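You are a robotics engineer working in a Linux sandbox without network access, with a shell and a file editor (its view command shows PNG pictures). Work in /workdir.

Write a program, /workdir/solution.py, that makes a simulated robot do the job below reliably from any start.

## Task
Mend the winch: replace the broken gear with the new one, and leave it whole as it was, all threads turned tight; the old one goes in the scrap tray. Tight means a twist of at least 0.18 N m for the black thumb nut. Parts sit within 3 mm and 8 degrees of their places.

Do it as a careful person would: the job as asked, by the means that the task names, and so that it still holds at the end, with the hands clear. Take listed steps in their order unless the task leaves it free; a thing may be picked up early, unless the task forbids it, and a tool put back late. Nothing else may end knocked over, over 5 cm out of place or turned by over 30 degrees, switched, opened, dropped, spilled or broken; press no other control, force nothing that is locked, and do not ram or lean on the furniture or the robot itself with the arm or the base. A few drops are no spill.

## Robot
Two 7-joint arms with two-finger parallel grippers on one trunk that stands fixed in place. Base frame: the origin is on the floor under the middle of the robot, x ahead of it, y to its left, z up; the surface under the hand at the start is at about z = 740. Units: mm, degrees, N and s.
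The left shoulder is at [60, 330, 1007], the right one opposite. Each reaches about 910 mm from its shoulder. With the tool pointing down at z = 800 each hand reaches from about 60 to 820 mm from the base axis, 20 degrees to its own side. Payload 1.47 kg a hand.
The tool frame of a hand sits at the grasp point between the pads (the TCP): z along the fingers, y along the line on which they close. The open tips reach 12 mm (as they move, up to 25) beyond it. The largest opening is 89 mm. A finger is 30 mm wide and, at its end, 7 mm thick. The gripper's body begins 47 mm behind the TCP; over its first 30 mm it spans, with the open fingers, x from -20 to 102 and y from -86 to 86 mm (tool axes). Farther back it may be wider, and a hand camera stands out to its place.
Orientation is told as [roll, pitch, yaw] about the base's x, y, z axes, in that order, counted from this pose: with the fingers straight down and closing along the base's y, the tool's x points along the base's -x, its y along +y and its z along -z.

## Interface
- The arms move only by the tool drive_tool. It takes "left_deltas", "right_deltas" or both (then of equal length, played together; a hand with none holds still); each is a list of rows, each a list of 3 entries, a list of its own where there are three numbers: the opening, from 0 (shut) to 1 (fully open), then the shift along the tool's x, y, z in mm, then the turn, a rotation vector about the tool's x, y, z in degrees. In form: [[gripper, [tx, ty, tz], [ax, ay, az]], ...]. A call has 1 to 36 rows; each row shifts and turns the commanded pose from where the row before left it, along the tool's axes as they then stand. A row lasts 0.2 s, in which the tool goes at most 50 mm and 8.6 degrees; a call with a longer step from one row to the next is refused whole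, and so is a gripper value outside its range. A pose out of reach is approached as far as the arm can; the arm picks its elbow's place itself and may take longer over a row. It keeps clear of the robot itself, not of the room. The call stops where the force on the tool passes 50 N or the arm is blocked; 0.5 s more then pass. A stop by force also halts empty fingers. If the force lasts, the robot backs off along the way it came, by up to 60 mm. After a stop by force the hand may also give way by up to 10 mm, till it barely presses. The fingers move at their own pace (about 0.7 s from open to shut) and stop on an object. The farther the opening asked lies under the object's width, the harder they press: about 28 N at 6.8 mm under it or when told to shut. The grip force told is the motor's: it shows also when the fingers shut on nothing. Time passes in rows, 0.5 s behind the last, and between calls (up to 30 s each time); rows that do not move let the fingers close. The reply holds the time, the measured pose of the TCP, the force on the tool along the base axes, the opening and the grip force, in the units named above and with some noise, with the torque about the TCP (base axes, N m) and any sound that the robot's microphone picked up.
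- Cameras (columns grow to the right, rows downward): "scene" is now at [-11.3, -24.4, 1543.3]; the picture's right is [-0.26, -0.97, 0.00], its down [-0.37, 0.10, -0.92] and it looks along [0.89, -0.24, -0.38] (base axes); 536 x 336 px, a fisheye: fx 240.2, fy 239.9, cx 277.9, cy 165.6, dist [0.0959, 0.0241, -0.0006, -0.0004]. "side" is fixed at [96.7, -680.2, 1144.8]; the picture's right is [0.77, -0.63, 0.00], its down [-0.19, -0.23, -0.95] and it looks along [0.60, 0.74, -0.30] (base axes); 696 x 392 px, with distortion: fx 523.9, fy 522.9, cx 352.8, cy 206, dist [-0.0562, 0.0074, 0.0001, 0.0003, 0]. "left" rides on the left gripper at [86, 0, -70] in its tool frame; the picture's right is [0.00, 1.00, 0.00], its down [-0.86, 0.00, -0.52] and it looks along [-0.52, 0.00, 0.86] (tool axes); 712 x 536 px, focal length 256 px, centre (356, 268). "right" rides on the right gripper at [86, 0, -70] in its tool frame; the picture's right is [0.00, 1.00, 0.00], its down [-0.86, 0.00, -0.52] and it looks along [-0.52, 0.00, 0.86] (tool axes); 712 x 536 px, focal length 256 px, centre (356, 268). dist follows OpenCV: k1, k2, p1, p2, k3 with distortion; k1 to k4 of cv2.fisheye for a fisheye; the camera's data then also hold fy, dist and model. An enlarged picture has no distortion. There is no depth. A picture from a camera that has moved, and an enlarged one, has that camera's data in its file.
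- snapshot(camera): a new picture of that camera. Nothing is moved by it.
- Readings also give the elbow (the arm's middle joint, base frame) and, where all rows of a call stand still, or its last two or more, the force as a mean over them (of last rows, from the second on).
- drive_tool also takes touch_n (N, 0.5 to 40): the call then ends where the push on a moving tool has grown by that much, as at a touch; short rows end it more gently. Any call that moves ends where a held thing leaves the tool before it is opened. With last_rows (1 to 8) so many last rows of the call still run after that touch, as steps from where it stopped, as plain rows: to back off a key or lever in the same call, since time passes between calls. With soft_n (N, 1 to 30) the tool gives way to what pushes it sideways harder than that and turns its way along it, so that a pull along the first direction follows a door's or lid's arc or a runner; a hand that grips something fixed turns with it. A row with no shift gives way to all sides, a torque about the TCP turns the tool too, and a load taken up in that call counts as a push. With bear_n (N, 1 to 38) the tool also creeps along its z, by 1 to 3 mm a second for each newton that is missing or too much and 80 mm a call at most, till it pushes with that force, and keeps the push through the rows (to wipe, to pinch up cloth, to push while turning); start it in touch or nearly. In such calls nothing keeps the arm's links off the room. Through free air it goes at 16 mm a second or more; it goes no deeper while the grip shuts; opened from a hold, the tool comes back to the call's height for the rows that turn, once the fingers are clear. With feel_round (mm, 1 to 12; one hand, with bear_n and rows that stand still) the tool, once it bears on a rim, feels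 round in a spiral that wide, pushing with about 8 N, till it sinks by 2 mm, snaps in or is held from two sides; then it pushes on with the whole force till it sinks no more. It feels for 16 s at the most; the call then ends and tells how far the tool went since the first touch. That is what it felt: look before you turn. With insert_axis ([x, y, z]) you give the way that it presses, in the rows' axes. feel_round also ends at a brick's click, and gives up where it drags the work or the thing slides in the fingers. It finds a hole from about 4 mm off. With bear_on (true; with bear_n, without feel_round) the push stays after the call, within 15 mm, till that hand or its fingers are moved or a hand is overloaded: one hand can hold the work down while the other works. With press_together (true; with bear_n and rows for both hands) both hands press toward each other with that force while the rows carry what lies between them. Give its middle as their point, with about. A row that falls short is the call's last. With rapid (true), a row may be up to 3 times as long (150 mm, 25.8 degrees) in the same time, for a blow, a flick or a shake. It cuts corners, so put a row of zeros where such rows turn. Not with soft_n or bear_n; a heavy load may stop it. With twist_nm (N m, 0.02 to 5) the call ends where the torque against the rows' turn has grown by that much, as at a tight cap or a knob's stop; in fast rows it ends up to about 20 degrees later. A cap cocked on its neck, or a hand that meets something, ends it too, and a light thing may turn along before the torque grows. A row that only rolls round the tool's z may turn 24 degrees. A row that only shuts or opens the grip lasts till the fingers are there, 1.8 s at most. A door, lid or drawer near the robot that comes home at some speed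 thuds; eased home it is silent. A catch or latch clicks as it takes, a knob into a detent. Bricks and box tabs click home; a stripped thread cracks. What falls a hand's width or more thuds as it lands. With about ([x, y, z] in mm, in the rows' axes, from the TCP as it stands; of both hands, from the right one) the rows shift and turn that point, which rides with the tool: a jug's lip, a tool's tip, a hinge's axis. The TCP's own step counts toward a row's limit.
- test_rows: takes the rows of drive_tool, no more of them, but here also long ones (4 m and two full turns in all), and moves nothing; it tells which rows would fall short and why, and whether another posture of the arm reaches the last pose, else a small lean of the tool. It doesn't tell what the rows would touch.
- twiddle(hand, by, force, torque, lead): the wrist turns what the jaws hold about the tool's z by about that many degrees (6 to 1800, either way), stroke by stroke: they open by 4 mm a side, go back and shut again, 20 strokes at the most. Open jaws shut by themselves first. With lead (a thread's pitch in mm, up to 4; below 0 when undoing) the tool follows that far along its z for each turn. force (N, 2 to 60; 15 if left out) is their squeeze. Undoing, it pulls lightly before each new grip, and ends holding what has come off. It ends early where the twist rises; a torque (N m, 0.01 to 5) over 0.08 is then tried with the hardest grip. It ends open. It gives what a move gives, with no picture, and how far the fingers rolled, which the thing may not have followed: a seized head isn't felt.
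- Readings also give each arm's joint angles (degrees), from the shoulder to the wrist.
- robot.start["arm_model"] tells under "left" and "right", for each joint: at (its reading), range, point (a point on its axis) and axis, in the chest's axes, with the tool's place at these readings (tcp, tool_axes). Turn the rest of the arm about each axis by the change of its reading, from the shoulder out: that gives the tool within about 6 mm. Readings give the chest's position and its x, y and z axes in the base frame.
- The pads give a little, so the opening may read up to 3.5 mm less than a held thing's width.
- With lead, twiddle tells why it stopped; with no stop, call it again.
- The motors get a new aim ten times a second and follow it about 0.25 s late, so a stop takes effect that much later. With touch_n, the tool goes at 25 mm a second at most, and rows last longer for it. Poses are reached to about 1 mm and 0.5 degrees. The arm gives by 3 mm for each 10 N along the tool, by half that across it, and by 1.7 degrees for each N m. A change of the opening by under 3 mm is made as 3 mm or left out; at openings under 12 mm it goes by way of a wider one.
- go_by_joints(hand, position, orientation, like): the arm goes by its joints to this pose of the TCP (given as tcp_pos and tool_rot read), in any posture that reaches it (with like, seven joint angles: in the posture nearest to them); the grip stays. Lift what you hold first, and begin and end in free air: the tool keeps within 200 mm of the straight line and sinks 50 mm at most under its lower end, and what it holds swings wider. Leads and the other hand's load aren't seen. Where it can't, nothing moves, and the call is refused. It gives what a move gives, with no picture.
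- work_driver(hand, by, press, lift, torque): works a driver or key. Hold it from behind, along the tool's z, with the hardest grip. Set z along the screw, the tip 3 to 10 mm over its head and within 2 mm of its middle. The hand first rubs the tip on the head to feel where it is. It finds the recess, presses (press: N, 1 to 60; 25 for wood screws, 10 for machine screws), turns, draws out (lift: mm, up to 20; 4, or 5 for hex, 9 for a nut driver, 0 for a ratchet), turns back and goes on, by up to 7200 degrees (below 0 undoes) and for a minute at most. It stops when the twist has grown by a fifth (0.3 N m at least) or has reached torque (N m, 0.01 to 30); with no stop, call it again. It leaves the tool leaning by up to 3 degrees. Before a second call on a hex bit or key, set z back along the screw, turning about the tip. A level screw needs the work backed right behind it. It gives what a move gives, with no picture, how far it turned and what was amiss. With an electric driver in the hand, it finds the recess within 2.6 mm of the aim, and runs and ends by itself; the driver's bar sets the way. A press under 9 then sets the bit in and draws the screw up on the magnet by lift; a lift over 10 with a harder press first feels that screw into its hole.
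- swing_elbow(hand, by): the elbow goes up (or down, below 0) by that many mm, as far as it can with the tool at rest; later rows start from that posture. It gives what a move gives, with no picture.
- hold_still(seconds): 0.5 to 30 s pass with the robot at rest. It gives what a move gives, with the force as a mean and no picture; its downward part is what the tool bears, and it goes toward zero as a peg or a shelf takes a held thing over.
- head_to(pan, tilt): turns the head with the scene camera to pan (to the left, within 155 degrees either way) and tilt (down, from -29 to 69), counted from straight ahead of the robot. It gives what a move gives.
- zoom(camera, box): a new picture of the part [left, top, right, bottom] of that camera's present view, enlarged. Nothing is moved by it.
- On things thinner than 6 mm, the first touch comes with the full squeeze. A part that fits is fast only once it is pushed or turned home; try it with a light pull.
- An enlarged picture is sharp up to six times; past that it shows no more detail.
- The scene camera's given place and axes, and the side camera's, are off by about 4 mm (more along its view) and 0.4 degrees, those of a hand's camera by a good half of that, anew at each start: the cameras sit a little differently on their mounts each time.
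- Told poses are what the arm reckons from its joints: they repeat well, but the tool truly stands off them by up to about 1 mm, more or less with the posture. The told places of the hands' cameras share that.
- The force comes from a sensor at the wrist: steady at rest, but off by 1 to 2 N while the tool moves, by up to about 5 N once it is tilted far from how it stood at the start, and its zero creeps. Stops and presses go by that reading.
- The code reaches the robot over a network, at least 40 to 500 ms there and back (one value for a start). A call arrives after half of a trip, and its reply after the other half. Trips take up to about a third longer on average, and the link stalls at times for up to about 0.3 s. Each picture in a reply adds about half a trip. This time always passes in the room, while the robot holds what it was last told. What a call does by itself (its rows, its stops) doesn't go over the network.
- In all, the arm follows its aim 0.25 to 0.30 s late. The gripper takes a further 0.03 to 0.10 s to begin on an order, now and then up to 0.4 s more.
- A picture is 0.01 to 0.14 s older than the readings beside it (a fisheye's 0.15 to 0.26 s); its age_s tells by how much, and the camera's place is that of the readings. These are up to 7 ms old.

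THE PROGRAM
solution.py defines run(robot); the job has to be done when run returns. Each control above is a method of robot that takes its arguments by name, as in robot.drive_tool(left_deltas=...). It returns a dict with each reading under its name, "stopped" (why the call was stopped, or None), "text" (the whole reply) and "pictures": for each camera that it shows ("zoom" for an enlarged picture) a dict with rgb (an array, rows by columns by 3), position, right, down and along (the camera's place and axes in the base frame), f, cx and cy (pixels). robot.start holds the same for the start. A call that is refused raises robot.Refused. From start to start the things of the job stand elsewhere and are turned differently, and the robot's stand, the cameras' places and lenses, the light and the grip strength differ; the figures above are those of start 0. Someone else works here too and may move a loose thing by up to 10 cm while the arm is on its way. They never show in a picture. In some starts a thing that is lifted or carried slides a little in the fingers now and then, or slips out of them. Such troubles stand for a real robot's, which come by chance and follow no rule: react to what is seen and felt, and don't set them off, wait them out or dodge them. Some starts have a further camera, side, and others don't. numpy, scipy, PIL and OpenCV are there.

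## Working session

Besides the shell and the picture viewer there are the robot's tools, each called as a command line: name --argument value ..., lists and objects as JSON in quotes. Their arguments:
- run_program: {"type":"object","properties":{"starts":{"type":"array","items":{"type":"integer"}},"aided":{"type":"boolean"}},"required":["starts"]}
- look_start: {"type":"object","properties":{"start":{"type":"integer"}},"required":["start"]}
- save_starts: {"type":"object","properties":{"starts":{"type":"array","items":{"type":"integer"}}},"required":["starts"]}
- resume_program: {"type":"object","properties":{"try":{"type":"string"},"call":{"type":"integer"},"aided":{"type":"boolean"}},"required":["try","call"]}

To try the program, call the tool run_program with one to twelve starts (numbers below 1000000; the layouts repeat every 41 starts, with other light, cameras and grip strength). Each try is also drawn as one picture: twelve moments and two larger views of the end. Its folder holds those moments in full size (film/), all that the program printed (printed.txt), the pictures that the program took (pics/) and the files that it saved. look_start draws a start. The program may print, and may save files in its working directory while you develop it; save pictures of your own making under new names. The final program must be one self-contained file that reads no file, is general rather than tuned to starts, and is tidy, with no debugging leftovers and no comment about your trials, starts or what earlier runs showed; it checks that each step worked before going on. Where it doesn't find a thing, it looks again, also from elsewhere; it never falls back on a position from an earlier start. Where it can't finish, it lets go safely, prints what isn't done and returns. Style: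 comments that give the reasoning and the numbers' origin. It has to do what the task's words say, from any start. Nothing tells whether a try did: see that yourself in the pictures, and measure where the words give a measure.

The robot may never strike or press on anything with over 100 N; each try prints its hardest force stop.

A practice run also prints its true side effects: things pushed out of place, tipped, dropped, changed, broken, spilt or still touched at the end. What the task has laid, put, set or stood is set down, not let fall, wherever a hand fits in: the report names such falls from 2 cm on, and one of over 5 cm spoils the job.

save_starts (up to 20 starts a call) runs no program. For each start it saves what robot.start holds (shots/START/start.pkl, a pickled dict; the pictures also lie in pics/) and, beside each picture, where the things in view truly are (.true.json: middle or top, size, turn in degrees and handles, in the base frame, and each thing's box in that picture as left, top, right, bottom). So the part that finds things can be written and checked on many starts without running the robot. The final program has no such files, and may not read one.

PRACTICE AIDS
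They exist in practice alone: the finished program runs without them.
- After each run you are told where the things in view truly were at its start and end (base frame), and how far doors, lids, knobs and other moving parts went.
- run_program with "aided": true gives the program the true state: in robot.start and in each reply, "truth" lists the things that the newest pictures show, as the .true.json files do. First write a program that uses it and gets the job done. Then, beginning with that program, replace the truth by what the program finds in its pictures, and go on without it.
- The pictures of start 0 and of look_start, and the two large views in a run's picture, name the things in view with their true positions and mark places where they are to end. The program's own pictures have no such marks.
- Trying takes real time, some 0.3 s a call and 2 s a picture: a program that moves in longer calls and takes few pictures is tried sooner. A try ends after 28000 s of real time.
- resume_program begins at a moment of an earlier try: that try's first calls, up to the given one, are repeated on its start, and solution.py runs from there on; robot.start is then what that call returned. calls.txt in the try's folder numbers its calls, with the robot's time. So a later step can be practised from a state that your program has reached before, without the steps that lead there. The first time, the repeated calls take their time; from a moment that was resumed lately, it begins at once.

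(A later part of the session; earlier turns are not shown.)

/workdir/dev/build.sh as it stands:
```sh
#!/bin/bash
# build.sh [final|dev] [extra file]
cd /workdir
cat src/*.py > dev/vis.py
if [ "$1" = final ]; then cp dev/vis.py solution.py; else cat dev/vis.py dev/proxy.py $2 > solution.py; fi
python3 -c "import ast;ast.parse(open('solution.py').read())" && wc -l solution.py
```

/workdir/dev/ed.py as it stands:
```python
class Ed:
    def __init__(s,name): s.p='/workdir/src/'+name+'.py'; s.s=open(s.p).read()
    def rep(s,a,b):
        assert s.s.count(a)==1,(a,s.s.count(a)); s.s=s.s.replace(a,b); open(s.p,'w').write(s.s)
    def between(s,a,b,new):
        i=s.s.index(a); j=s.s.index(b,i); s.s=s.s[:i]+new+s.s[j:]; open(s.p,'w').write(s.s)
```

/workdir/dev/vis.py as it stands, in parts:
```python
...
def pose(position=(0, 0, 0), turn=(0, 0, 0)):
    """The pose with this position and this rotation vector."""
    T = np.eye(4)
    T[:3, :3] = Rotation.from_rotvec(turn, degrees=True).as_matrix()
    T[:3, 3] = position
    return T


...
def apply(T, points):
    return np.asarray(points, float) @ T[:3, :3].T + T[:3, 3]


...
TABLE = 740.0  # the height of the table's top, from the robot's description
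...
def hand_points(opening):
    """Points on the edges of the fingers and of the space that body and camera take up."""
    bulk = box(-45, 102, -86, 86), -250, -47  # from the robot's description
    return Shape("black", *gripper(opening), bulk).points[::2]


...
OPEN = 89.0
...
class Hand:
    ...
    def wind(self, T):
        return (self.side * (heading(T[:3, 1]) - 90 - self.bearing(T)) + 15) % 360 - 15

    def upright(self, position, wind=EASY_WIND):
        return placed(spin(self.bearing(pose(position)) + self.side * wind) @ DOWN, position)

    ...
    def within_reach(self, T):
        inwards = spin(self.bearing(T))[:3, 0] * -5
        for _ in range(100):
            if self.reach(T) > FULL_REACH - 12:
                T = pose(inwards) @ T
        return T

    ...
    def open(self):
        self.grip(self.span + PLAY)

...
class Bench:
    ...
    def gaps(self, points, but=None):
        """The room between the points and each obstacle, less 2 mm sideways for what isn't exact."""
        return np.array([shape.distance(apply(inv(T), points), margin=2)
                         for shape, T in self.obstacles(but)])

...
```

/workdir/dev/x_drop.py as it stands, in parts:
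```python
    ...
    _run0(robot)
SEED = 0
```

```bash
cd /workdir; for d in runs/018_start*; do echo == $d; grep -h 'FLIP\|RIGHTED\|!!!\|< plan \|> drag\|Traceback\|leant\|blocked' $d/log.txt | sed 's/ F \[.*el \[[^]]*\]//' | cut -c1-200; done
```

```text
== runs/018_start0
  26.1 < plan ['right', '[646.1    0.88 829.56] yaw 169.8 tilt 180.0'] cpu 0.5
 138.4 !!! carry Mishap('the thumb nut has left the fingers')
 147.3 FLIP thumb nut 17.03317279417522 [489.54 -88.47 740.  ] yaw -38.1 tilt 0.0
 194.9 FLIPPED [ 419.7  -152.75  753.05] yaw -59.1 tilt 90.0 TRUE [416.0, -148.0, 752.0] yaw -150.0 tilt 90 z [735.0, 769.0]
 194.9 FLIP thumb nut 16.718456304717666 [ 419.7  -152.75  753.05] yaw -59.1 tilt 90.0
 239.6 FLIPPED [ 415.01 -146.64  752.7 ] yaw -103.2 tilt 180.0 TRUE [414.0, -147.0, 746.0] yaw -115.0 tilt 180 z [740.0, 753.0]
 239.6 < plan ['right', '[ 415.01 -159.85  766.01] yaw 90.0 tilt 118.0'] cpu 11.1
 296.6 < plan ['right', '[ 465.71 -207.15  766.01] yaw 90.2 tilt 118.0'] cpu 1.2
 342.8 RIGHTED [ 466.09 -188.4   740.  ] yaw 69.9 tilt 0.0 TRUE [466.0, -189.0, 746.0] yaw 173.0 tilt 0 z [740.0, 753.0]
 342.8 FLIP new gear 17.273019147101827 [665.77 308.21 740.  ] yaw -84.9 tilt 0.0
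 377.9 FLIP FAILED the new gear has left the fingers
 393.5 RIGHTED [665.21 308.74 740.  ] yaw -65.3 tilt 0.0 TRUE [666.0, 310.0, 751.0] yaw 115.0 tilt 0 z [740.0, 762.0]
== runs/018_start13
  31.2 < plan ['left', '[695.28 100.95 829.56] yaw -129.8 tilt 180.0'] cpu 0.2
 181.4 FLIP thumb nut 17.215750197943215 [516.33 -49.76 740.  ] yaw -52.5 tilt 0.0
 239.6 FLIPPED [419.41 -52.7  753.05] yaw -45.3 tilt 90.0 TRUE [415.0, -48.0, 752.0] yaw -135.0 tilt 90 z [735.0, 769.0]
 239.6 FLIP thumb nut 16.949769574604144 [419.41 -52.7  753.05] yaw -45.3 tilt 90.0
 295.7 FLIPPED [517.65 -92.33 752.7 ] yaw -174.5 tilt 180.0 TRUE [518.0, -93.0, 746.0] yaw 126.0 tilt 180 z [740.0, 753.0]
 295.7 < plan ['right', '[ 517.65 -105.54  766.01] yaw 90.0 tilt 118.0'] cpu 10.9
 358.0 RIGHTED [453.79 -36.57 740.  ] yaw 16.8 tilt 0.0 TRUE [454.0, -37.0, 746.0] yaw -64.0 tilt 0 z [740.0, 753.0]
 358.0 FLIP new gear 16.706155353927155 [521.1  199.97 740.  ] yaw 13.0 tilt 0.0
 422.2 FLIPPED [406.73 239.42 763.25] yaw 74.7 tilt 141.0 TRUE [408.0, 246.0, 754.0] yaw 52.0 tilt 142 z [723.0, 785.0]
 422.2 FLIP new gear 18.354412206817663 [406.73 239.42 763.25] yaw 74.7 tilt 141.0
 486.5 FLIPPED [465.73 289.53 762.  ] yaw 107.2 tilt 180.0 TRUE [466.0, 290.0, 751.0] yaw -109.0 tilt 179 z [740.0, 763.0]
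 486.5 < plan ['left', '[459.02 301.15 765.28] yaw -60.0 tilt 118.0'] cpu 5.4
 517.0 !!! set_down Mishap('the new gear has left the fingers')
 536.1 RIGHTED [423.69 392.   740.  ] yaw 47.0 tilt 0.0 TRUE [423.0, 392.0, 751.0] yaw 155.0 tilt 0 z [740.0, 762.0]
== runs/018_start2
  27.0 < plan ['left', '[596.25 101.25 829.56] yaw -129.8 tilt 180.0'] cpu 0.4
 165.0 FLIP thumb nut 16.853025920311374 [415.8  -50.15 740.  ] yaw -50.8 tilt 0.0
 214.8 FLIPPED [371.92 -53.9  753.05] yaw -30.8 tilt 90.0 TRUE [366.0, -52.0, 752.0] yaw -121.0 tilt 90 z [735.0, 769.0]
 214.8 FLIP thumb nut 16.792596138878633 [371.92 -53.9  753.05] yaw -30.8 tilt 90.0
 257.6 FLIPPED [416.22 -50.09 752.7 ] yaw 101.4 tilt 180.0 TRUE [415.0, -51.0, 746.0] yaw -172.0 tilt 180 z [740.0, 753.0]
 257.6 < plan ['left', '[427.67 -43.48 766.01] yaw -150.0 tilt 118.0'] cpu 10.4
 325.0 < plan ['left', '[421.4  308.32 766.01] yaw -105.5 tilt 118.0'] cpu 1.0
 369.1 RIGHTED [416.11 290.19 740.  ] yaw -79.2 tilt 0.0 TRUE [416.0, 290.0, 746.0] yaw 68.0 tilt 0 z [740.0, 753.0]
 369.1 FLIP new gear 18.89679772114097 [481.43 116.52 740.  ] yaw 99.9 tilt 0.0
 434.9 FLIPPED [393.64 -11.02 762.  ] yaw 164.8 tilt 180.0 TRUE [393.0, -12.0, 751.0] yaw -15.0 tilt 180 z [740.0, 762.0]
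 434.9 < plan ['right', '[393.64 -24.43 765.28] yaw 90.0 tilt 118.0'] cpu 11.9
 491.5 < plan ['right', '[369.85 -96.84 767.39] yaw 127.7 tilt 118.0'] cpu 1.4
 535.6 RIGHTED [356.1  -88.18 740.  ] yaw 83.2 tilt 0.0 TRUE [356.0, -89.0, 751.0] yaw 101.0 tilt 0 z [740.0, 762.0]
== runs/018_start23
  27.3 < plan ['right', '[695.67 -51.42 829.56] yaw 129.9 tilt 180.0'] cpu 0.2
 139.7 FLIP thumb nut 16.94827200867207 [ 516.   -200.48  740.  ] yaw 20.1 tilt 0.0
 185.1 FLIPPED [ 469.85 -206.    753.05] yaw -75.2 tilt 90.0 TRUE [469.0, -198.0, 752.0] yaw 15.0 tilt 90 z [735.0, 769.0]
 185.1 < plan ['right', '[ 463.21 -180.82  766.01] yaw -75.2 tilt 118.0'] cpu 0.8
 239.4 RIGHTED [ 513.99 -200.65  740.  ] yaw -5.6 tilt 0.0 TRUE [514.0, -199.0, 746.0] yaw 172.0 tilt 0 z [740.0, 753.0]
 239.4 FLIP new gear 17.337381735889497 [664.26 191.56 740.  ] yaw 15.8 tilt 0.0
 298.9 FLIPPED [391.65 116.47 762.  ] yaw 175.5 tilt 180.0 TRUE [392.0, 116.0, 751.0] yaw 122.0 tilt 180 z [740.0, 762.0]
 298.9 FLIP new gear inf [391.65 116.47 762.  ] yaw 175.5 tilt 180.0
 298.9 < plan ['left', '[391.65 129.89 765.28] yaw -90.0 tilt 118.0'] cpu 11.4
 356.9 < plan ['left', '[468.51 146.39 767.39] yaw -107.8 tilt 118.0'] cpu 1.4
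 398.5 RIGHTED [459.6   97.84 740.  ] yaw -3.9 tilt 0.0 TRUE [460.0, 97.0, 751.0] yaw 176.0 tilt 0 z [740.0, 762.0]
== runs/018_start5
  25.2 < plan ['left', '[696.34  50.44 829.56] yaw -129.8 tilt 180.0'] cpu 0.2
 160.6 FLIP thumb nut 17.105730064097543 [ 515.69 -100.21  740.  ] yaw -52.2 tilt 0.0
 212.1 FLIPPED [ 466.1  -104.08  753.05] yaw -44.6 tilt 90.0 TRUE [461.0, -100.0, 752.0] yaw -135.0 tilt 90 z [735.0, 769.0]
 212.1 FLIP thumb nut 17.006978557200732 [ 466.1  -104.08  753.05] yaw -44.6 tilt 90.0
 260.5 FLIPPED [ 514.78 -134.51  752.7 ] yaw -105.6 tilt 180.0 TRUE [514.0, -135.0, 746.0] yaw 127.0 tilt 180 z [740.0, 753.0]
 260.5 < plan ['left', '[ 514.78 -121.29  766.01] yaw -90.0 tilt 118.0'] cpu 9.4
 333.7 < plan ['left', '[521.36 259.38 766.01] yaw -106.8 tilt 118.0'] cpu 0.7
 378.1 RIGHTED [515.29 201.11 740.  ] yaw -52.8 tilt 0.0 TRUE [515.0, 201.0, 746.0] yaw -172.0 tilt 0 z [740.0, 753.0]
 378.1 FLIP new gear 17.240452146980726 [652.05 246.14 740.  ] yaw 7.4 tilt 0.0
 435.0 FLIPPED [ 371.37 -126.34  763.25] yaw 8.0 tilt 141.0 TRUE [377.0, -124.0, 754.0] yaw -14.0 tilt 142 z [723.0, 785.0]
 435.0 FLIP new gear 18.520192626250445 [ 371.37 -126.34  763.25] yaw 8.0 tilt 141.0
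 502.1 FLIPPED [ 516.74 -100.74  762.  ] yaw 102.9 tilt 180.0 TRUE [516.0, -101.0, 751.0] yaw -114.0 tilt 180 z [740.0, 762.0]
 502.1 < plan ['right', '[ 516.74 -114.15  765.28] yaw 90.0 tilt 118.0'] cpu 11.2
 555.3 < plan ['right', '[ 471.71 -145.69  767.4 ] yaw 128.3 tilt 118.0'] cpu 1.5
 598.4 RIGHTED [460.21 -95.25 740.  ] yaw -76.6 tilt 0.0 TRUE [459.0, -95.0, 751.0] yaw -167.0 tilt 0 z [740.0, 762.0]
== runs/018_start9
  29.8 < plan ['right', '[646.13 -99.53 829.56] yaw 129.8 tilt 180.0'] cpu 0.2
 153.1 FLIP thumb nut 16.697321891838833 [ 466.81 -249.18  740.  ] yaw 20.3 tilt 0.0
 179.9 FLIP FAILED the thumb nut has left the fingers
 195.8 RIGHTED [ 239.74 -303.74  740.  ] yaw -43.2 tilt 0.0 TRUE [240.0, -305.0, 746.0] yaw 136.0 tilt 0 z [740.0, 753.0]
 195.8 FLIP new gear 16.9218599781596 [488.05  20.5  740.  ] yaw -70.2 tilt 0.0
 236.3 FLIP FAILED the new gear has left the fingers
 284.1 < plan ['right', '[483.9  -15.43 775.45] yaw 176.2 tilt 180.0'] cpu 1.3
 336.6 < plan ['right', '[ 469.3  -259.56  767.4 ] yaw 117.1 tilt 118.0'] cpu 1.4
 387.3 RIGHTED [ 455.23 -275.44  740.  ] yaw -14.3 tilt 0.0 TRUE [455.0, -276.0, 751.0] yaw -158.0 tilt 0 z [740.0, 762.0]
```

```bash
cd /workdir/dev; cat > e4.py <<'EOF'
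from ed import Ed
b=Ed('e_bench')
s=b.s[:b.s.index('    def lookout(')]+'''    def upright_near(self, hand, point, wind):
        """An upright pose at the point, or short of it, within reach and clear of everything."""
        T = hand.within_reach(hand.upright(point, wind))
        while self.gaps(apply(T, hand_points(OPEN))).min() < 33:
            T = pose((-20, 0, 0)) @ T
        return T

    def lookout(self, hand, point, wind):
        """A pose from which the hand's camera sees this point of the table."""
        return self.upright_near(hand, (point[0], point[1], TABLE + 160), wind)


'''
open(b.p,'w').write(s)
j=Ed('f_job')
j.rep('''            stops[:0] = (self.bench.lookout(hand, T[:3, 3], hand.wind(T)) for T in (hand.tool, target))
''','''            stops = [self.bench.upright_near(hand, T[:3, 3], hand.wind(T))
                     for T in (hand.tool, target)] + stops
''')
EOF
python3 e4.py; sed -i 's/^SEED = 0/SEED = 1/' x_drop.py; ./build.sh dev dev/x_drop.py
```

```text
1478 solution.py
```

run_program --starts '[51,52,53,54,55,56,57,58,59,60,61,62]' --aided true

```text
start 51: the program ran to its end; ended at 811 s after 437 calls; force stops 0; side effects: none; picture: runs/019_start51/film.png
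truly, at the start (base frame, mm): motor pinion middle [646.0, 40.0, 784.0], turned -90.0 degrees; winch drum middle [646.0, -55.0, 784.0], turned -90.0 degrees; new gear middle [702.0, 188.0, 751.0], turned 100.0 degrees; red bridge plate middle [646.0, -13.0, 799.0], turned -90.0 degrees; black thumb nut middle [646.0, 0.0, 808.0], turned -90.0 degrees; broken gear middle [648.0, 0.0, 784.0], turned -90.0 degrees; scrap top [626.0, -290.0, 744.0], turned -90.0 degrees; scrap tray middle [626.0, -290.0, 755.0], turned -90.0 degrees
truly, at the end (base frame, mm): motor pinion middle [646.0, 41.0, 784.0], turned -89.0 degrees; winch drum middle [646.0, -56.0, 784.0], turned -89.0 degrees; new gear middle [702.0, 188.0, 751.0], turned 100.0 degrees; red bridge plate middle [465.0, 68.0, 743.0], turned -90.0 degrees; black thumb nut middle [468.0, -150.0, 746.0], turned -12.0 degrees; broken gear middle [405.0, 13.0, 751.0], turned -98.0 degrees; scrap top [626.0, -290.0, 744.0], turned -90.0 degrees; scrap tray middle [626.0, -290.0, 755.0], turned -90.0 degrees
Done: find the winch, the new gear and the scrap tray.
Trying again: dropped on purpose.
Trying again: dropped on purpose.
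Trying again: dropped on purpose.
Done: take the thumb nut off.
Trying again: dropped on purpose.
Trying again: dropped on purpose.
Trying again: dropped on purpose.
Done: take the bridge plate off.
Trying again: dropped on purpose.
Giving up: the broken gear wasn't found. Not done: put the broken gear in the scrap tray; fit the new gear; put the bridge plate back; put the thumb nut back; turn the thumb nut tight; take the hands clear.
robot time 811.1

start 52: the program ran to its end; ended at 1266 s after 871 calls; force stops 0; side effects: none; picture: runs/019_start52/film.png
truly, at the start (base frame, mm): motor pinion middle [696.0, 90.0, 784.0], turned -90.0 degrees; winch drum middle [696.0, -5.0, 784.0], turned -90.0 degrees; new gear middle [483.0, 157.0, 751.0], turned 158.0 degrees; red bridge plate middle [696.0, 37.0, 799.0], turned -90.0 degrees; black thumb nut middle [696.0, 50.0, 808.0], turned -90.0 degrees; broken gear middle [698.0, 50.0, 784.0], turned -90.0 degrees; scrap top [676.0, -240.0, 744.0], turned -90.0 degrees
truly, at the end (base frame, mm): motor pinion middle [696.0, 90.0, 784.0], turned -90.0 degrees; winch drum middle [696.0, -5.0, 784.0], turned -90.0 degrees; new gear middle [483.0, 157.0, 751.0], turned 158.0 degrees; red bridge plate middle [696.0, 37.0, 799.0], turned -90.0 degrees; black thumb nut middle [517.0, -99.0, 746.0], turned 125.0 degrees; broken gear middle [698.0, 50.0, 784.0], turned -90.0 degrees; scrap top [676.0, -240.0, 744.0], turned -90.0 degrees; scrap tray middle [676.0, -240.0, 755.0], turned -90.0 degrees
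Done: find the winch, the new gear and the scrap tray.
Trying again: dropped on purpose.
Trying again: dropped on purpose.
Trying again: the thumb nut isn't where it was.
Giving up: 40 attempts with the thumb nut have failed. Not done: take the thumb nut off; take the bridge plate off; put the broken gear in the scrap tray; fit the new gear; put the bridge plate back; put the thumb nut back; turn the thumb nut tight; take the hands clear.
robot time 1265.8

start 53: the program ran to its end; ended at 447 s after 189 calls; force stops 0; side effects: wn nut on the floor; picture: runs/019_start53/film.png
truly, at the start (base frame, mm): motor pinion middle [646.0, -9.0, 784.0], turned -90.0 degrees; winch drum middle [646.0, -105.0, 784.0], turned -90.0 degrees; new gear middle [602.0, 259.0, 751.0], turned 87.0 degrees; red bridge plate middle [646.0, -63.0, 799.0], turned -90.0 degrees; black thumb nut middle [646.0, -50.0, 808.0], turned -90.0 degrees; broken gear middle [648.0, -50.0, 784.0], turned -90.0 degrees; scrap top [626.0, -340.0, 744.0], turned -90.0 degrees; scrap tray middle [626.0, -340.0, 755.0], turned -90.0 degrees
truly, at the end (base frame, mm): motor pinion middle [646.0, -9.0, 784.0], turned -90.0 degrees; winch drum middle [646.0, -105.0, 784.0], turned -90.0 degrees; new gear middle [602.0, 259.0, 751.0], turned 87.0 degrees; red bridge plate middle [646.0, -63.0, 799.0], turned -90.0 degrees; black thumb nut middle [297.0, 334.0, 12.0], turned 48.0 degrees; broken gear middle [648.0, -50.0, 784.0], turned -90.0 degrees; scrap top [626.0, -340.0, 744.0], turned -90.0 degrees; scrap tray middle [626.0, -340.0, 755.0], turned -90.0 degrees
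Done: find the winch, the new gear and the scrap tray.
Trying again: dropped on purpose.
Trying again: dropped on purpose.
Giving up: the thumb nut wasn't found. Not done: take the thumb nut off; take the bridge plate off; put the broken gear in the scrap tray; fit the new gear; put the bridge plate back; put the thumb nut back; turn the thumb nut tight; take the hands clear.
robot time 446.9

start 54: the program ran to its end; ended at 1414 s after 855 calls; force stops 0; side effects: none; picture: runs/019_start54/film.png
truly, at the start (base frame, mm): motor pinion middle [696.0, 141.0, 784.0], turned -90.0 degrees; winch drum middle [696.0, 45.0, 784.0], turned -90.0 degrees; new gear middle [522.0, 200.0, 751.0], turned -59.0 degrees; red bridge plate middle [696.0, 87.0, 799.0], turned -90.0 degrees; black thumb nut middle [696.0, 100.0, 808.0], turned -90.0 degrees; broken gear middle [698.0, 100.0, 784.0], turned -90.0 degrees; scrap top [676.0, -190.0, 744.0], turned -90.0 degrees; scrap tray middle [676.0, -190.0, 755.0], turned -90.0 degrees
truly, at the end (base frame, mm): motor pinion middle [696.0, 141.0, 784.0], turned -90.0 degrees; winch drum middle [696.0, 45.0, 784.0], turned -90.0 degrees; new gear middle [522.0, 200.0, 751.0], turned -59.0 degrees; red bridge plate middle [696.0, 87.0, 799.0], turned -90.0 degrees; black thumb nut middle [551.0, -49.0, 746.0], turned -67.0 degrees; broken gear middle [698.0, 100.0, 784.0], turned -90.0 degrees; scrap top [676.0, -190.0, 744.0], turned -90.0 degrees; green plug middle [488.0, -581.0, 746.0], turned 90.0 degrees
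Done: find the winch, the new gear and the scrap tray.
Trying again: dropped on purpose.
Giving up: 40 attempts with the thumb nut have failed. Not done: take the thumb nut off; take the bridge plate off; put the broken gear in the scrap tray; fit the new gear; put the bridge plate back; put the thumb nut back; turn the thumb nut tight; take the hands clear.
robot time 1413.9

start 55: the program ran to its end; ended at 1083 s after 556 calls; force stops 0; side effects: none; picture: runs/019_start55/film.png
truly, at the start (base frame, mm): motor pinion middle [646.0, -9.0, 784.0], turned -90.0 degrees; winch drum middle [646.0, -105.0, 784.0], turned -90.0 degrees; new gear middle [453.0, 22.0, 751.0], turned 142.0 degrees; red bridge plate middle [646.0, -63.0, 799.0], turned -90.0 degrees; black thumb nut middle [646.0, -50.0, 808.0], turned -90.0 degrees; broken gear middle [648.0, -50.0, 784.0], turned -90.0 degrees; scrap top [626.0, -340.0, 744.0], turned -90.0 degrees
truly, at the end (base frame, mm): motor pinion middle [646.0, -9.0, 784.0], turned -90.0 degrees; winch drum middle [646.0, -105.0, 784.0], turned -90.0 degrees; new gear middle [646.0, -49.0, 784.0], turned -17.0 degrees; red bridge plate middle [646.0, -63.0, 799.0], turned -90.0 degrees; black thumb nut middle [646.0, -50.0, 808.0], turned -58.0 degrees; broken gear middle [630.0, -342.0, 755.0], turned -110.0 degrees; scrap top [626.0, -340.0, 744.0], turned -90.0 degrees; scrap tray middle [626.0, -340.0, 755.0], turned -90.0 degrees
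Done: find the winch, the new gear and the scrap tray.
Trying again: dropped on purpose.
Trying again: dropped on purpose.
Trying again: dropped on purpose.
Done: take the thumb nut off.
Trying again: dropped on purpose.
Trying again: dropped on purpose.
Trying again: dropped on purpose.
Done: take the bridge plate off.
Trying again: dropped on purpose.
Trying again: dropped on purpose.
Done: put the broken gear in the scrap tray.
Trying again: dropped on purpose.
Trying again: dropped on purpose.
Done: fit the new gear.
Done: put the bridge plate back.
Done: put the thumb nut back.
Done: turn the thumb nut tight.
Done: take the hands clear.
robot time 1082.5

start 56: the program ran to its end; ended at 1502 s after 943 calls; force stops 0; side effects: none; picture: runs/019_start56/film.png
truly, at the start (base frame, mm): motor pinion middle [596.0, 91.0, 784.0], turned -90.0 degrees; winch drum middle [596.0, -5.0, 784.0], turned -90.0 degrees; new gear middle [584.0, 296.0, 751.0], turned -104.0 degrees; red bridge plate middle [596.0, 37.0, 799.0], turned -90.0 degrees; black thumb nut middle [596.0, 50.0, 808.0], turned -90.0 degrees; broken gear middle [598.0, 50.0, 784.0], turned -90.0 degrees; scrap top [576.0, -240.0, 744.0], turned -90.0 degrees; scrap tray middle [576.0, -240.0, 755.0], turned -90.0 degrees
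truly, at the end (base frame, mm): motor pinion middle [596.0, 91.0, 784.0], turned -89.0 degrees; winch drum middle [596.0, -5.0, 784.0], turned -90.0 degrees; new gear middle [489.0, 50.0, 754.0], turned -115.0 degrees; red bridge plate middle [464.0, 44.0, 743.0], turned -93.0 degrees; black thumb nut middle [417.0, -101.0, 746.0], turned -99.0 degrees; broken gear middle [581.0, -243.0, 755.0], turned -134.0 degrees; scrap top [576.0, -240.0, 744.0], turned -90.0 degrees; scrap tray middle [576.0, -240.0, 755.0], turned -90.0 degrees
Done: find the winch, the new gear and the scrap tray.
Trying again: dropped on purpose.
Trying again: dropped on purpose.
Trying again: dropped on purpose.
Done: take the thumb nut off.
Trying again: dropped on purpose.
Trying again: dropped on purpose.
Trying again: dropped on purpose.
Trying again: the fingers closed to 0 mm, not to 28.
Done: take the bridge plate off.
Trying again: dropped on purpose.
Trying again: dropped on purpose.
Done: put the broken gear in the scrap tray.
Trying again: dropped on purpose.
Trying again: the fingers closed to 0 mm, not to 20.
Trying again: the fingers closed to 0 mm, not to 20.
Trying again: the fingers closed to 0 mm, not to 20.
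Trying again: the fingers closed to 0 mm, not to 20.
Trying again: the fingers closed to 0 mm, not to 20.
Trying again: the fingers closed to 0 mm, not to 20.
Trying again: the fingers closed to 0 mm, not to 20.
Trying again: the fingers closed to 0 mm, not to 20.
Trying again: the fingers closed to 0 mm, not to 20.
Trying again: the fingers closed to 0 mm, not to 20.
Trying again: the fingers closed to 0 mm, not to 20.
Trying again: the fingers closed to 0 mm, not to 20.
Trying again: the fingers closed to 0 mm, not to 20.
Trying again: the fingers closed to 0 mm, not to 20.
Trying again: the fingers closed to 0 mm, not to 20.
Trying again: the fingers closed to 0 mm, not to 20.
Trying again: the fingers closed to 0 mm, not to 20.
Trying again: the fingers closed to 0 mm, not to 20.
Trying again: the fingers closed to 0 mm, not to 20.
Trying again: the fingers closed to 0 mm, not to 20.
Trying again: the fingers closed to 0 mm, not to 20.
Trying again: the fingers closed to 0 mm, not to 20.
Trying again: the fingers closed to 0 mm, not to 20.
Trying again: the fingers closed to 0 mm, not to 20.
Trying again: the fingers closed to 0 mm, not to 20.
Trying again: the fingers closed to 0 mm, not to 20.
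Giving up: 40 attempts with the new gear have failed. Not done: fit the new gear; put the bridge plate back; put the thumb nut back; turn the thumb nut tight; take the hands clear.
robot time 1502.0

start 57: the program ran to its end; ended at 1210 s after 673 calls; force stops 0; side effects: none; picture: runs/019_start57/film.png
truly, at the start (base frame, mm): motor pinion middle [646.0, -9.0, 784.0], turned -90.0 degrees; winch drum middle [646.0, -105.0, 784.0], turned -90.0 degrees; new gear middle [681.0, 202.0, 751.0], turned 2.0 degrees; red bridge plate middle [646.0, -63.0, 799.0], turned -90.0 degrees; black thumb nut middle [646.0, -50.0, 808.0], turned -90.0 degrees; broken gear middle [648.0, -50.0, 784.0], turned -90.0 degrees; scrap top [626.0, -340.0, 744.0], turned -90.0 degrees; scrap tray middle [626.0, -340.0, 755.0], turned -90.0 degrees
truly, at the end (base frame, mm): motor pinion middle [646.0, -9.0, 784.0], turned -91.0 degrees; winch drum middle [646.0, -106.0, 784.0], turned -91.0 degrees; new gear middle [646.0, -50.0, 784.0], turned -106.0 degrees; red bridge plate middle [646.0, -62.0, 799.0], turned -90.0 degrees; black thumb nut middle [646.0, -50.0, 808.0], turned -69.0 degrees; broken gear middle [628.0, -343.0, 755.0], turned -120.0 degrees; scrap top [626.0, -340.0, 744.0], turned -90.0 degrees; scrap tray middle [626.0, -340.0, 755.0], turned -90.0 degrees
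Done: find the winch, the new gear and the scrap tray.
Trying again: dropped on purpose.
Trying again: dropped on purpose.
Trying again: dropped on purpose.
Done: take the thumb nut off.
Trying again: dropped on purpose.
Trying again: dropped on purpose.
Trying again: dropped on purpose.
Done: take the bridge plate off.
Trying again: dropped on purpose.
Trying again: dropped on purpose.
Done: put the broken gear in the scrap tray.
Trying again: dropped on purpose.
Trying again: dropped on purpose.
Done: fit the new gear.
Done: put the bridge plate back.
Done: put the thumb nut back.
Done: turn the thumb nut tight.
Done: take the hands clear.
robot time 1209.6

start 58: the program ran to its end; ended at 847 s after 452 calls; force stops 0; side effects: none; picture: runs/019_start58/film.png
truly, at the start (base frame, mm): motor pinion middle [596.0, -9.0, 784.0], turned -90.0 degrees; winch drum middle [596.0, -105.0, 784.0], turned -90.0 degrees; new gear middle [400.0, 54.0, 751.0], turned 16.0 degrees; red bridge plate middle [596.0, -63.0, 799.0], turned -90.0 degrees; black thumb nut middle [596.0, -50.0, 808.0], turned -90.0 degrees; broken gear middle [598.0, -50.0, 784.0], turned -90.0 degrees; scrap top [576.0, -340.0, 744.0], turned -90.0 degrees; scrap tray middle [576.0, -340.0, 755.0], turned -90.0 degrees
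truly, at the end (base frame, mm): motor pinion middle [596.0, -9.0, 784.0], turned -90.0 degrees; winch drum middle [596.0, -105.0, 784.0], turned -90.0 degrees; new gear middle [399.0, 56.0, 751.0], turned 16.0 degrees; red bridge plate middle [464.0, -37.0, 743.0], turned -85.0 degrees; black thumb nut middle [417.0, -200.0, 746.0], turned -78.0 degrees; broken gear middle [589.0, -50.0, 819.0], turned -87.0 degrees; scrap top [576.0, -340.0, 744.0], turned -90.0 degrees; scrap tray middle [576.0, -340.0, 755.0], turned -90.0 degrees
Done: find the winch, the new gear and the scrap tray.
Trying again: dropped on purpose.
Trying again: dropped on purpose.
Trying again: dropped on purpose.
Done: take the thumb nut off.
Trying again: dropped on purpose.
Trying again: the bridge plate has left the fingers.
Trying again: dropped on purpose.
Trying again: dropped on purpose.
Done: take the bridge plate off.
Trying again: dropped on purpose.
Giving up: the broken gear wasn't found. Not done: put the broken gear in the scrap tray; fit the new gear; put the bridge plate back; put the thumb nut back; turn the thumb nut tight; take the hands clear.
robot time 847.2

start 59: the program ran to its end; ended at 1432 s after 937 calls; force stops 0; side effects: none; picture: runs/019_start59/film.png
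truly, at the start (base frame, mm): motor pinion middle [696.0, -9.0, 784.0], turned -90.0 degrees; winch drum middle [696.0, -105.0, 784.0], turned -90.0 degrees; new gear middle [565.0, 262.0, 751.0], turned -119.0 degrees; red bridge plate middle [696.0, -63.0, 799.0], turned -90.0 degrees; black thumb nut middle [696.0, -50.0, 808.0], turned -90.0 degrees; broken gear middle [698.0, -50.0, 784.0], turned -90.0 degrees; scrap top [676.0, -340.0, 744.0], turned -90.0 degrees; scrap tray middle [676.0, -340.0, 755.0], turned -90.0 degrees
truly, at the end (base frame, mm): motor pinion middle [696.0, -9.0, 784.0], turned -90.0 degrees; winch drum middle [696.0, -105.0, 784.0], turned -89.0 degrees; new gear middle [565.0, 262.0, 751.0], turned -119.0 degrees; red bridge plate middle [553.0, 56.0, 743.0], turned -86.0 degrees; black thumb nut middle [517.0, -200.0, 746.0], turned 87.0 degrees; broken gear middle [698.0, -50.0, 784.0], turned -90.0 degrees; scrap top [676.0, -340.0, 744.0], turned -90.0 degrees; scrap tray middle [676.0, -340.0, 755.0], turned -90.0 degrees
Done: find the winch, the new gear and the scrap tray.
Trying again: dropped on purpose.
Trying again: dropped on purpose.
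Trying again: dropped on purpose.
Done: take the thumb nut off.
Trying again: dropped on purpose.
Giving up: 40 attempts with the bridge plate have failed. Not done: take the bridge plate off; put the broken gear in the scrap tray; fit the new gear; put the bridge plate back; put the thumb nut back; turn the thumb nut tight; take the hands clear.
robot time 1431.5

start 60: the program ran to its end; ended at 1012 s after 596 calls; force stops 0; side effects: none; picture: runs/019_start60/film.png
truly, at the start (base frame, mm): motor pinion middle [596.0, 41.0, 784.0], turned -90.0 degrees; winch drum middle [596.0, -55.0, 784.0], turned -90.0 degrees; new gear middle [351.0, 264.0, 751.0], turned -82.0 degrees; red bridge plate middle [596.0, -13.0, 799.0], turned -90.0 degrees; black thumb nut middle [596.0, 0.0, 808.0], turned -90.0 degrees; broken gear middle [598.0, 0.0, 784.0], turned -90.0 degrees; scrap top [576.0, -290.0, 744.0], turned -90.0 degrees; scrap tray middle [576.0, -290.0, 755.0], turned -90.0 degrees
truly, at the end (base frame, mm): motor pinion middle [596.0, 41.0, 784.0], turned -90.0 degrees; winch drum middle [596.0, -55.0, 784.0], turned -90.0 degrees; new gear middle [596.0, 0.0, 784.0], turned -180.0 degrees; red bridge plate middle [596.0, -12.0, 799.0], turned -90.0 degrees; black thumb nut middle [596.0, 0.0, 808.0], turned 138.0 degrees; broken gear middle [578.0, -293.0, 755.0], turned -174.0 degrees; scrap top [576.0, -290.0, 744.0], turned -90.0 degrees; scrap tray middle [576.0, -290.0, 755.0], turned -90.0 degrees
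Done: find the winch, the new gear and the scrap tray.
Trying again: dropped on purpose.
Trying again: dropped on purpose.
Trying again: the thumb nut isn't where it was.
Trying again: dropped on purpose.
Done: take the thumb nut off.
Trying again: dropped on purpose.
Trying again: dropped on purpose.
Trying again: dropped on purpose.
Done: take the bridge plate off.
Trying again: dropped on purpose.
Trying again: the broken gear has left the fingers.
Done: put the broken gear in the scrap tray.
Trying again: dropped on purpose.
Trying again: dropped on purpose.
Done: fit the new gear.
Done: put the bridge plate back.
Done: put the thumb nut back.
Done: turn the thumb nut tight.
Done: take the hands clear.
robot time 1012.0

start 61: the program ran to its end; ended at 1188 s after 583 calls; force stops 0; side effects: none; picture: runs/019_start61/film.png
truly, at the start (base frame, mm): motor pinion middle [596.0, -9.0, 784.0], turned -90.0 degrees; winch drum middle [596.0, -105.0, 784.0], turned -90.0 degrees; new gear middle [616.0, 182.0, 751.0], turned 143.0 degrees; red bridge plate middle [596.0, -63.0, 799.0], turned -90.0 degrees; black thumb nut middle [596.0, -50.0, 808.0], turned -90.0 degrees; broken gear middle [598.0, -50.0, 784.0], turned -90.0 degrees; scrap top [576.0, -340.0, 744.0], turned -90.0 degrees; scrap tray middle [576.0, -340.0, 755.0], turned -90.0 degrees
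truly, at the end (base frame, mm): motor pinion middle [596.0, -9.0, 784.0], turned -90.0 degrees; winch drum middle [596.0, -106.0, 784.0], turned -90.0 degrees; new gear middle [596.0, -49.0, 784.0], turned 90.0 degrees; red bridge plate middle [597.0, -62.0, 799.0], turned -90.0 degrees; black thumb nut middle [596.0, -50.0, 808.0], turned -63.0 degrees; broken gear middle [580.0, -341.0, 755.0], turned -96.0 degrees; scrap top [576.0, -340.0, 744.0], turned -90.0 degrees; scrap tray middle [576.0, -340.0, 755.0], turned -90.0 degrees
Done: find the winch, the new gear and the scrap tray.
Trying again: dropped on purpose.
Trying again: dropped on purpose.
Trying again: dropped on purpose.
Done: take the thumb nut off.
Trying again: dropped on purpose.
Trying again: dropped on purpose.
Trying again: dropped on purpose.
Done: take the bridge plate off.
Trying again: dropped on purpose.
Trying again: dropped on purpose.
Done: put the broken gear in the scrap tray.
Trying again: dropped on purpose.
Trying again: dropped on purpose.
Done: fit the new gear.
Done: put the bridge plate back.
Done: put the thumb nut back.
Done: turn the thumb nut tight.
Done: take the hands clear.
robot time 1187.5

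start 62: the program ran to its end; ended at 1426 s after 808 calls; force stops 0; side effects: none; picture: runs/019_start62/film.png
truly, at the start (base frame, mm): motor pinion middle [596.0, -9.0, 784.0], turned -90.0 degrees; winch drum middle [596.0, -105.0, 784.0], turned -90.0 degrees; new gear middle [434.0, -13.0, 751.0], turned -172.0 degrees; red bridge plate middle [596.0, -63.0, 799.0], turned -90.0 degrees; black thumb nut middle [596.0, -50.0, 808.0], turned -90.0 degrees; broken gear middle [598.0, -50.0, 784.0], turned -90.0 degrees; scrap top [576.0, -340.0, 744.0], turned -90.0 degrees; scrap tray middle [576.0, -340.0, 755.0], turned -90.0 degrees
truly, at the end (base frame, mm): motor pinion middle [596.0, -9.0, 784.0], turned -90.0 degrees; winch drum middle [596.0, -105.0, 784.0], turned -90.0 degrees; new gear middle [468.0, -40.0, 760.0], turned -71.0 degrees; red bridge plate middle [474.0, 41.0, 743.0], turned -86.0 degrees; black thumb nut middle [416.0, -199.0, 746.0], turned 109.0 degrees; broken gear middle [578.0, -343.0, 755.0], turned -122.0 degrees; scrap top [576.0, -340.0, 744.0], turned -90.0 degrees; scrap tray middle [576.0, -340.0, 755.0], turned -90.0 degrees
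Done: find the winch, the new gear and the scrap tray.
Trying again: dropped on purpose.
Trying again: the thumb nut isn't where it was.
Trying again: dropped on purpose.
Trying again: dropped on purpose.
Done: take the thumb nut off.
Trying again: dropped on purpose.
Trying again: dropped on purpose.
Trying again: the bridge plate has left the fingers.
Done: take the bridge plate off.
Trying again: dropped on purpose.
Trying again: dropped on purpose.
Done: put the broken gear in the scrap tray.
Trying again: dropped on purpose.
Trying again: dropped on purpose.
Giving up: the new gear wasn't found. Not done: fit the new gear; put the bridge plate back; put the thumb nut back; turn the thumb nut tight; take the hands clear.
robot time 1425.8
```

```bash
cd /workdir; for s in 52 54 59; do echo == $s; grep -h 'DROP\|FOUND\|!!!\|< plan\|> drag\|> move\|FIT see_again' runs/019_start$s/log.txt | cut -c1-230 | head -24; done
```

```text
== 52
  23.6 > move thumb nut table
  23.6 < plan ['left', '[696.6   49.85 829.56] yaw -129.9 tilt 180.0'] cpu 0.2
  34.5   FIT see_again black thumb nut n 1 share 0.95 [695.59  49.12 803.29] yaw 0.1 tilt 0.0 moved [0. 0. 1. 0. 0. 0.] TRUE [696.0, 50.0, 808.0] yaw -90.0 tilt 0 z [802.0, 815.0]
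 140.6 DROP thumb nut at [-71.88   0.25  91.75]
 142.4 !!! set_down Mishap('dropped on purpose')
 156.7 FOUND black thumb nut [-71.73   0.01  18.22] abs [624.    48.92 758.35] tilt 0 TRUE [624.0, 50.0, 758.0] yaw 148.0 tilt 0 z [752.0, 765.0]
 156.7 > move thumb nut table
 156.7 < plan ['right', '[624.    48.92 779.56] yaw 172.2 tilt 180.0'] cpu 3.0
 177.3   FIT see_again black thumb nut n 1 share 0.88 [624.65  49.73 752.  ] yaw 0.8 tilt 0.0 moved [ 0.65  0.81  0.    0.    0.   -1.39] TRUE [624.0, 50.0, 758.0] yaw 148.0 tilt 0 z [752.0, 765.0]
 181.1   FIT see_again black thumb nut n 1 share 0.83 [624.88  50.03 752.  ] yaw -0.3 tilt 0.0 moved [ 0.23  0.3   0.    0.    0.   -1.12] TRUE [624.0, 50.0, 758.0] yaw 148.0 tilt 0 z [752.0, 765.0]
 189.7 DROP thumb nut at [-81.4   -0.12  91.58]
 191.4 !!! set_down Mishap('dropped on purpose')
 201.1 FOUND black thumb nut [-184.9  -110.93    6.23] abs [512.2  -61.05 746.35] tilt 0 TRUE [511.0, -61.0, 746.0] yaw 75.0 tilt 0 z [740.0, 753.0]
 201.1 > move thumb nut table
 201.1 < plan ['right', '[512.2  -61.05 767.56] yaw 168.6 tilt 180.0'] cpu 3.7
 216.4   FIT see_again black thumb nut n 1 share 1.00 [512.29 -60.6  740.  ] yaw -18.4 tilt 0.0 moved [0.09 0.45 0.   0.   0.   3.04] TRUE [511.0, -61.0, 746.0] yaw 75.0 tilt 0 z [740.0, 753.0]
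 220.2   FIT see_again black thumb nut n 1 share 0.88 [511.99 -60.22 740.  ] yaw -16.1 tilt 0.0 moved [-0.3   0.38  0.    0.    0.    2.35] TRUE [511.0, -61.0, 746.0] yaw 75.0 tilt 0 z [740.0, 753.0]
 239.0   FIT see_again black thumb nut n 1 share 1.00 [517.   -99.68 740.  ] yaw -21.3 tilt 0.0 moved [ 0.01  0.27  0.    0.    0.   -1.31] TRUE [516.0, -100.0, 746.0] yaw 70.0 tilt 0 z [740.0, 753.0]
 239.0 > move thumb nut table
 239.0 < plan ['right', '[517.   -99.68 767.56] yaw 158.7 tilt 180.0'] cpu 3.6
 244.6   FIT see_again black thumb nut n 1 share 1.00 [517.04 -99.45 740.  ] yaw -20.1 tilt 0.0 moved [0.04 0.22 0.   0.   0.   1.14] TRUE [516.0, -100.0, 746.0] yaw 70.0 tilt 0 z [740.0, 753.0]
 248.4   FIT see_again black thumb nut n 1 share 0.89 [517.16 -99.44 740.  ] yaw -21.0 tilt 0.0 moved [ 0.12  0.01  0.    0.    0.   -0.9 ] TRUE [516.0, -100.0, 746.0] yaw 70.0 tilt 0 z [740.0, 753.0]
 267.0   FIT see_again black thumb nut n 1 share 1.00 [517.19 -99.18 740.  ] yaw -18.7 tilt 0.0 moved [0.2  0.76 0.   0.   0.   1.26] TRUE [516.0, -99.0, 746.0] yaw 72.0 tilt 0 z [740.0, 753.0]
 267.0 > move thumb nut table
== 54
  26.2 > move thumb nut table
  26.2 < plan ['left', '[695.26 100.8  829.56] yaw -130.0 tilt 180.0'] cpu 0.2
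  37.6   FIT see_again black thumb nut n 1 share 0.82 [696.6   99.68 802.43] yaw 0.1 tilt 0.0 moved [0.   0.   0.32 0.   0.   0.  ] TRUE [696.0, 100.0, 808.0] yaw -90.0 tilt 0 z [802.0, 815.0]
 146.1 DROP thumb nut at [-4.79  0.01 91.9 ]
 148.1 !!! set_down Mishap('dropped on purpose')
 163.2 FOUND black thumb nut [-29.01  34.79  24.58] abs [667.77 134.61 765.05] tilt 90 TRUE [667.0, 135.0, 764.0] yaw -162.0 tilt 90 z [747.0, 781.0]
 163.2 > move thumb nut table
 163.2 > drag thumb nut
 163.2 < plan_drag ['left', '[661.77 134.6  804.57] yaw -98.0 tilt 180.0', array([-40.  ,  -0.06,   0.  ])] cpu 0.2
 192.4 FOUND black thumb nut [-38.41  32.    24.33] abs [658.52 131.6  765.05] tilt 90 TRUE [657.0, 132.0, 764.0] yaw -166.0 tilt 90 z [747.0, 781.0]
 192.4 > move thumb nut table
 192.4 > drag thumb nut
 192.4 < plan_drag ['left', '[658.52 131.6  804.57] yaw -98.3 tilt 180.0', array([-40.  ,  -0.07,   0.  ])] cpu 0.2
 219.9 FOUND black thumb nut [-58.22  28.44  24.42] abs [638.76 127.7  765.05] tilt 90 TRUE [637.0, 128.0, 764.0] yaw 7.0 tilt 90 z [747.0, 781.0]
 219.9 > move thumb nut table
 219.9 > drag thumb nut
 219.9 < plan_drag ['left', '[638.76 127.7  804.57] yaw -159.3 tilt 180.0', array([-40.  ,  -0.09,   0.  ])] cpu 0.3
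 249.4 FOUND black thumb nut [-91.96  -6.45   5.84] abs [604.98  93.03 746.35] tilt 180 TRUE [603.0, 94.0, 746.0] yaw -170.0 tilt 180 z [740.0, 753.0]
 249.4 > move thumb nut table
 249.4 < plan ['right', '[604.98  93.03 766.24] yaw 180.0 tilt 180.0'] cpu 1.4
 267.8   FIT see_again black thumb nut n 1 share 0.94 [602.75  93.92 752.7 ] yaw -95.6 tilt 180.0 moved [-2.23  0.89  0.    0.   -0.    3.04] TRUE [603.0, 94.0, 746.0] yaw -170.0 tilt 180 z [740.0, 753.0]
 272.5   FIT see_again black thumb nut n 1 share 0.78 [602.55  93.75 752.7 ] yaw -94.7 tilt 180.0 moved [-0.19 -0.17  0.    0.    0.    0.92] TRUE [603.0, 94.0, 746.0] yaw -170.0 tilt 180 z [740.0, 753.0]
 308.4 FOUND black thumb nut [-228.49 -189.99    6.35] abs [466.61 -88.79 746.35] tilt 180 TRUE [467.0, -89.0, 746.0] yaw 131.0 tilt 180 z [740.0, 753.0]
 308.4 > move thumb nut table
== 59
  26.2 > move thumb nut table
  26.2 < plan ['right', '[695.22 -50.64 829.56] yaw 129.9 tilt 180.0'] cpu 0.2
  31.7   FIT see_again black thumb nut n 1 share 0.96 [694.94 -50.33 802.23] yaw -0.2 tilt 0.0 moved [0.   0.   0.16 0.   0.   0.  ] TRUE [696.0, -50.0, 808.0] yaw -90.0 tilt 0 z [802.0, 815.0]
 136.9 DROP thumb nut at [-91.04  -0.28  91.74]
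 138.9 !!! set_down Mishap('dropped on purpose')
 147.7 FOUND black thumb nut [-91.69  -0.89   6.32] abs [603.5  -51.14 746.35] tilt 0 TRUE [604.0, -51.0, 746.0] yaw 136.0 tilt 0 z [740.0, 753.0]
 147.7 > move thumb nut table
 147.7 < plan ['right', '[595.76 -51.03 770.96] yaw 179.2 tilt 162.0'] cpu 2.7
 161.5   FIT see_again black thumb nut n 1 share 0.87 [603.44 -50.98 740.  ] yaw -10.6 tilt 0.0 moved [-0.06  0.16  0.    0.    0.    0.18] TRUE [604.0, -51.0, 746.0] yaw 136.0 tilt 0 z [740.0, 753.0]
 165.7   FIT see_again black thumb nut n 1 share 0.90 [603.5  -51.14 740.  ] yaw -10.5 tilt 0.0 moved [ 0.07 -0.16  0.    0.    0.    0.13] TRUE [604.0, -51.0, 746.0] yaw 136.0 tilt 0 z [740.0, 753.0]
 175.5 DROP thumb nut at [-48.97  -0.08  92.09]
 177.8 !!! set_down Mishap('dropped on purpose')
 187.2 FOUND black thumb nut [-48.66  -0.4   18.1 ] abs [646.3  -50.65 758.35] tilt 0 TRUE [647.0, -50.0, 758.0] yaw 119.0 tilt 0 z [752.0, 765.0]
 187.2 > move thumb nut table
 187.2 < plan ['right', '[643.74 -50.11 780.99] yaw 168.2 tilt 174.0'] cpu 3.0
 201.6   FIT see_again black thumb nut n 1 share 0.93 [646.41 -50.41 752.  ] yaw -2.2 tilt 0.0 moved [ 0.11  0.24  0.    0.    0.   -0.42] TRUE [647.0, -50.0, 758.0] yaw 119.0 tilt 0 z [752.0, 765.0]
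 205.9   FIT see_again black thumb nut n 1 share 0.85 [646.48 -50.35 752.  ] yaw -2.8 tilt 0.0 moved [ 0.07  0.06  0.    0.    0.   -0.56] TRUE [647.0, -50.0, 758.0] yaw 119.0 tilt 0 z [752.0, 765.0]
 215.2 DROP thumb nut at [-97.82  -0.48  92.04]
 217.1 !!! set_down Mishap('dropped on purpose')
 226.1 FOUND black thumb nut [-97.93  -0.06   6.63] abs [597.78 -50.27 746.35] tilt 0 TRUE [598.0, -50.0, 746.0] yaw 116.0 tilt 0 z [740.0, 753.0]
 226.1 > move thumb nut table
 226.1 < plan ['right', '[597.78 -50.27 767.56] yaw 178.3 tilt 180.0'] cpu 3.4
 239.9   FIT see_again black thumb nut n 1 share 0.86 [597.28 -50.28 740.  ] yaw -81.6 tilt 0.0 moved [-0.5  -0.01  0.    0.    0.    0.05] TRUE [598.0, -50.0, 746.0] yaw 116.0 tilt 0 z [740.0, 753.0]
 244.1   FIT see_again black thumb nut n 1 share 0.77 [597.65 -50.24 740.  ] yaw -81.9 tilt 0.0 moved [ 0.37  0.04  0.    0.    0.   -0.23] TRUE [598.0, -50.0, 746.0] yaw 116.0 tilt 0 z [740.0, 753.0]
```

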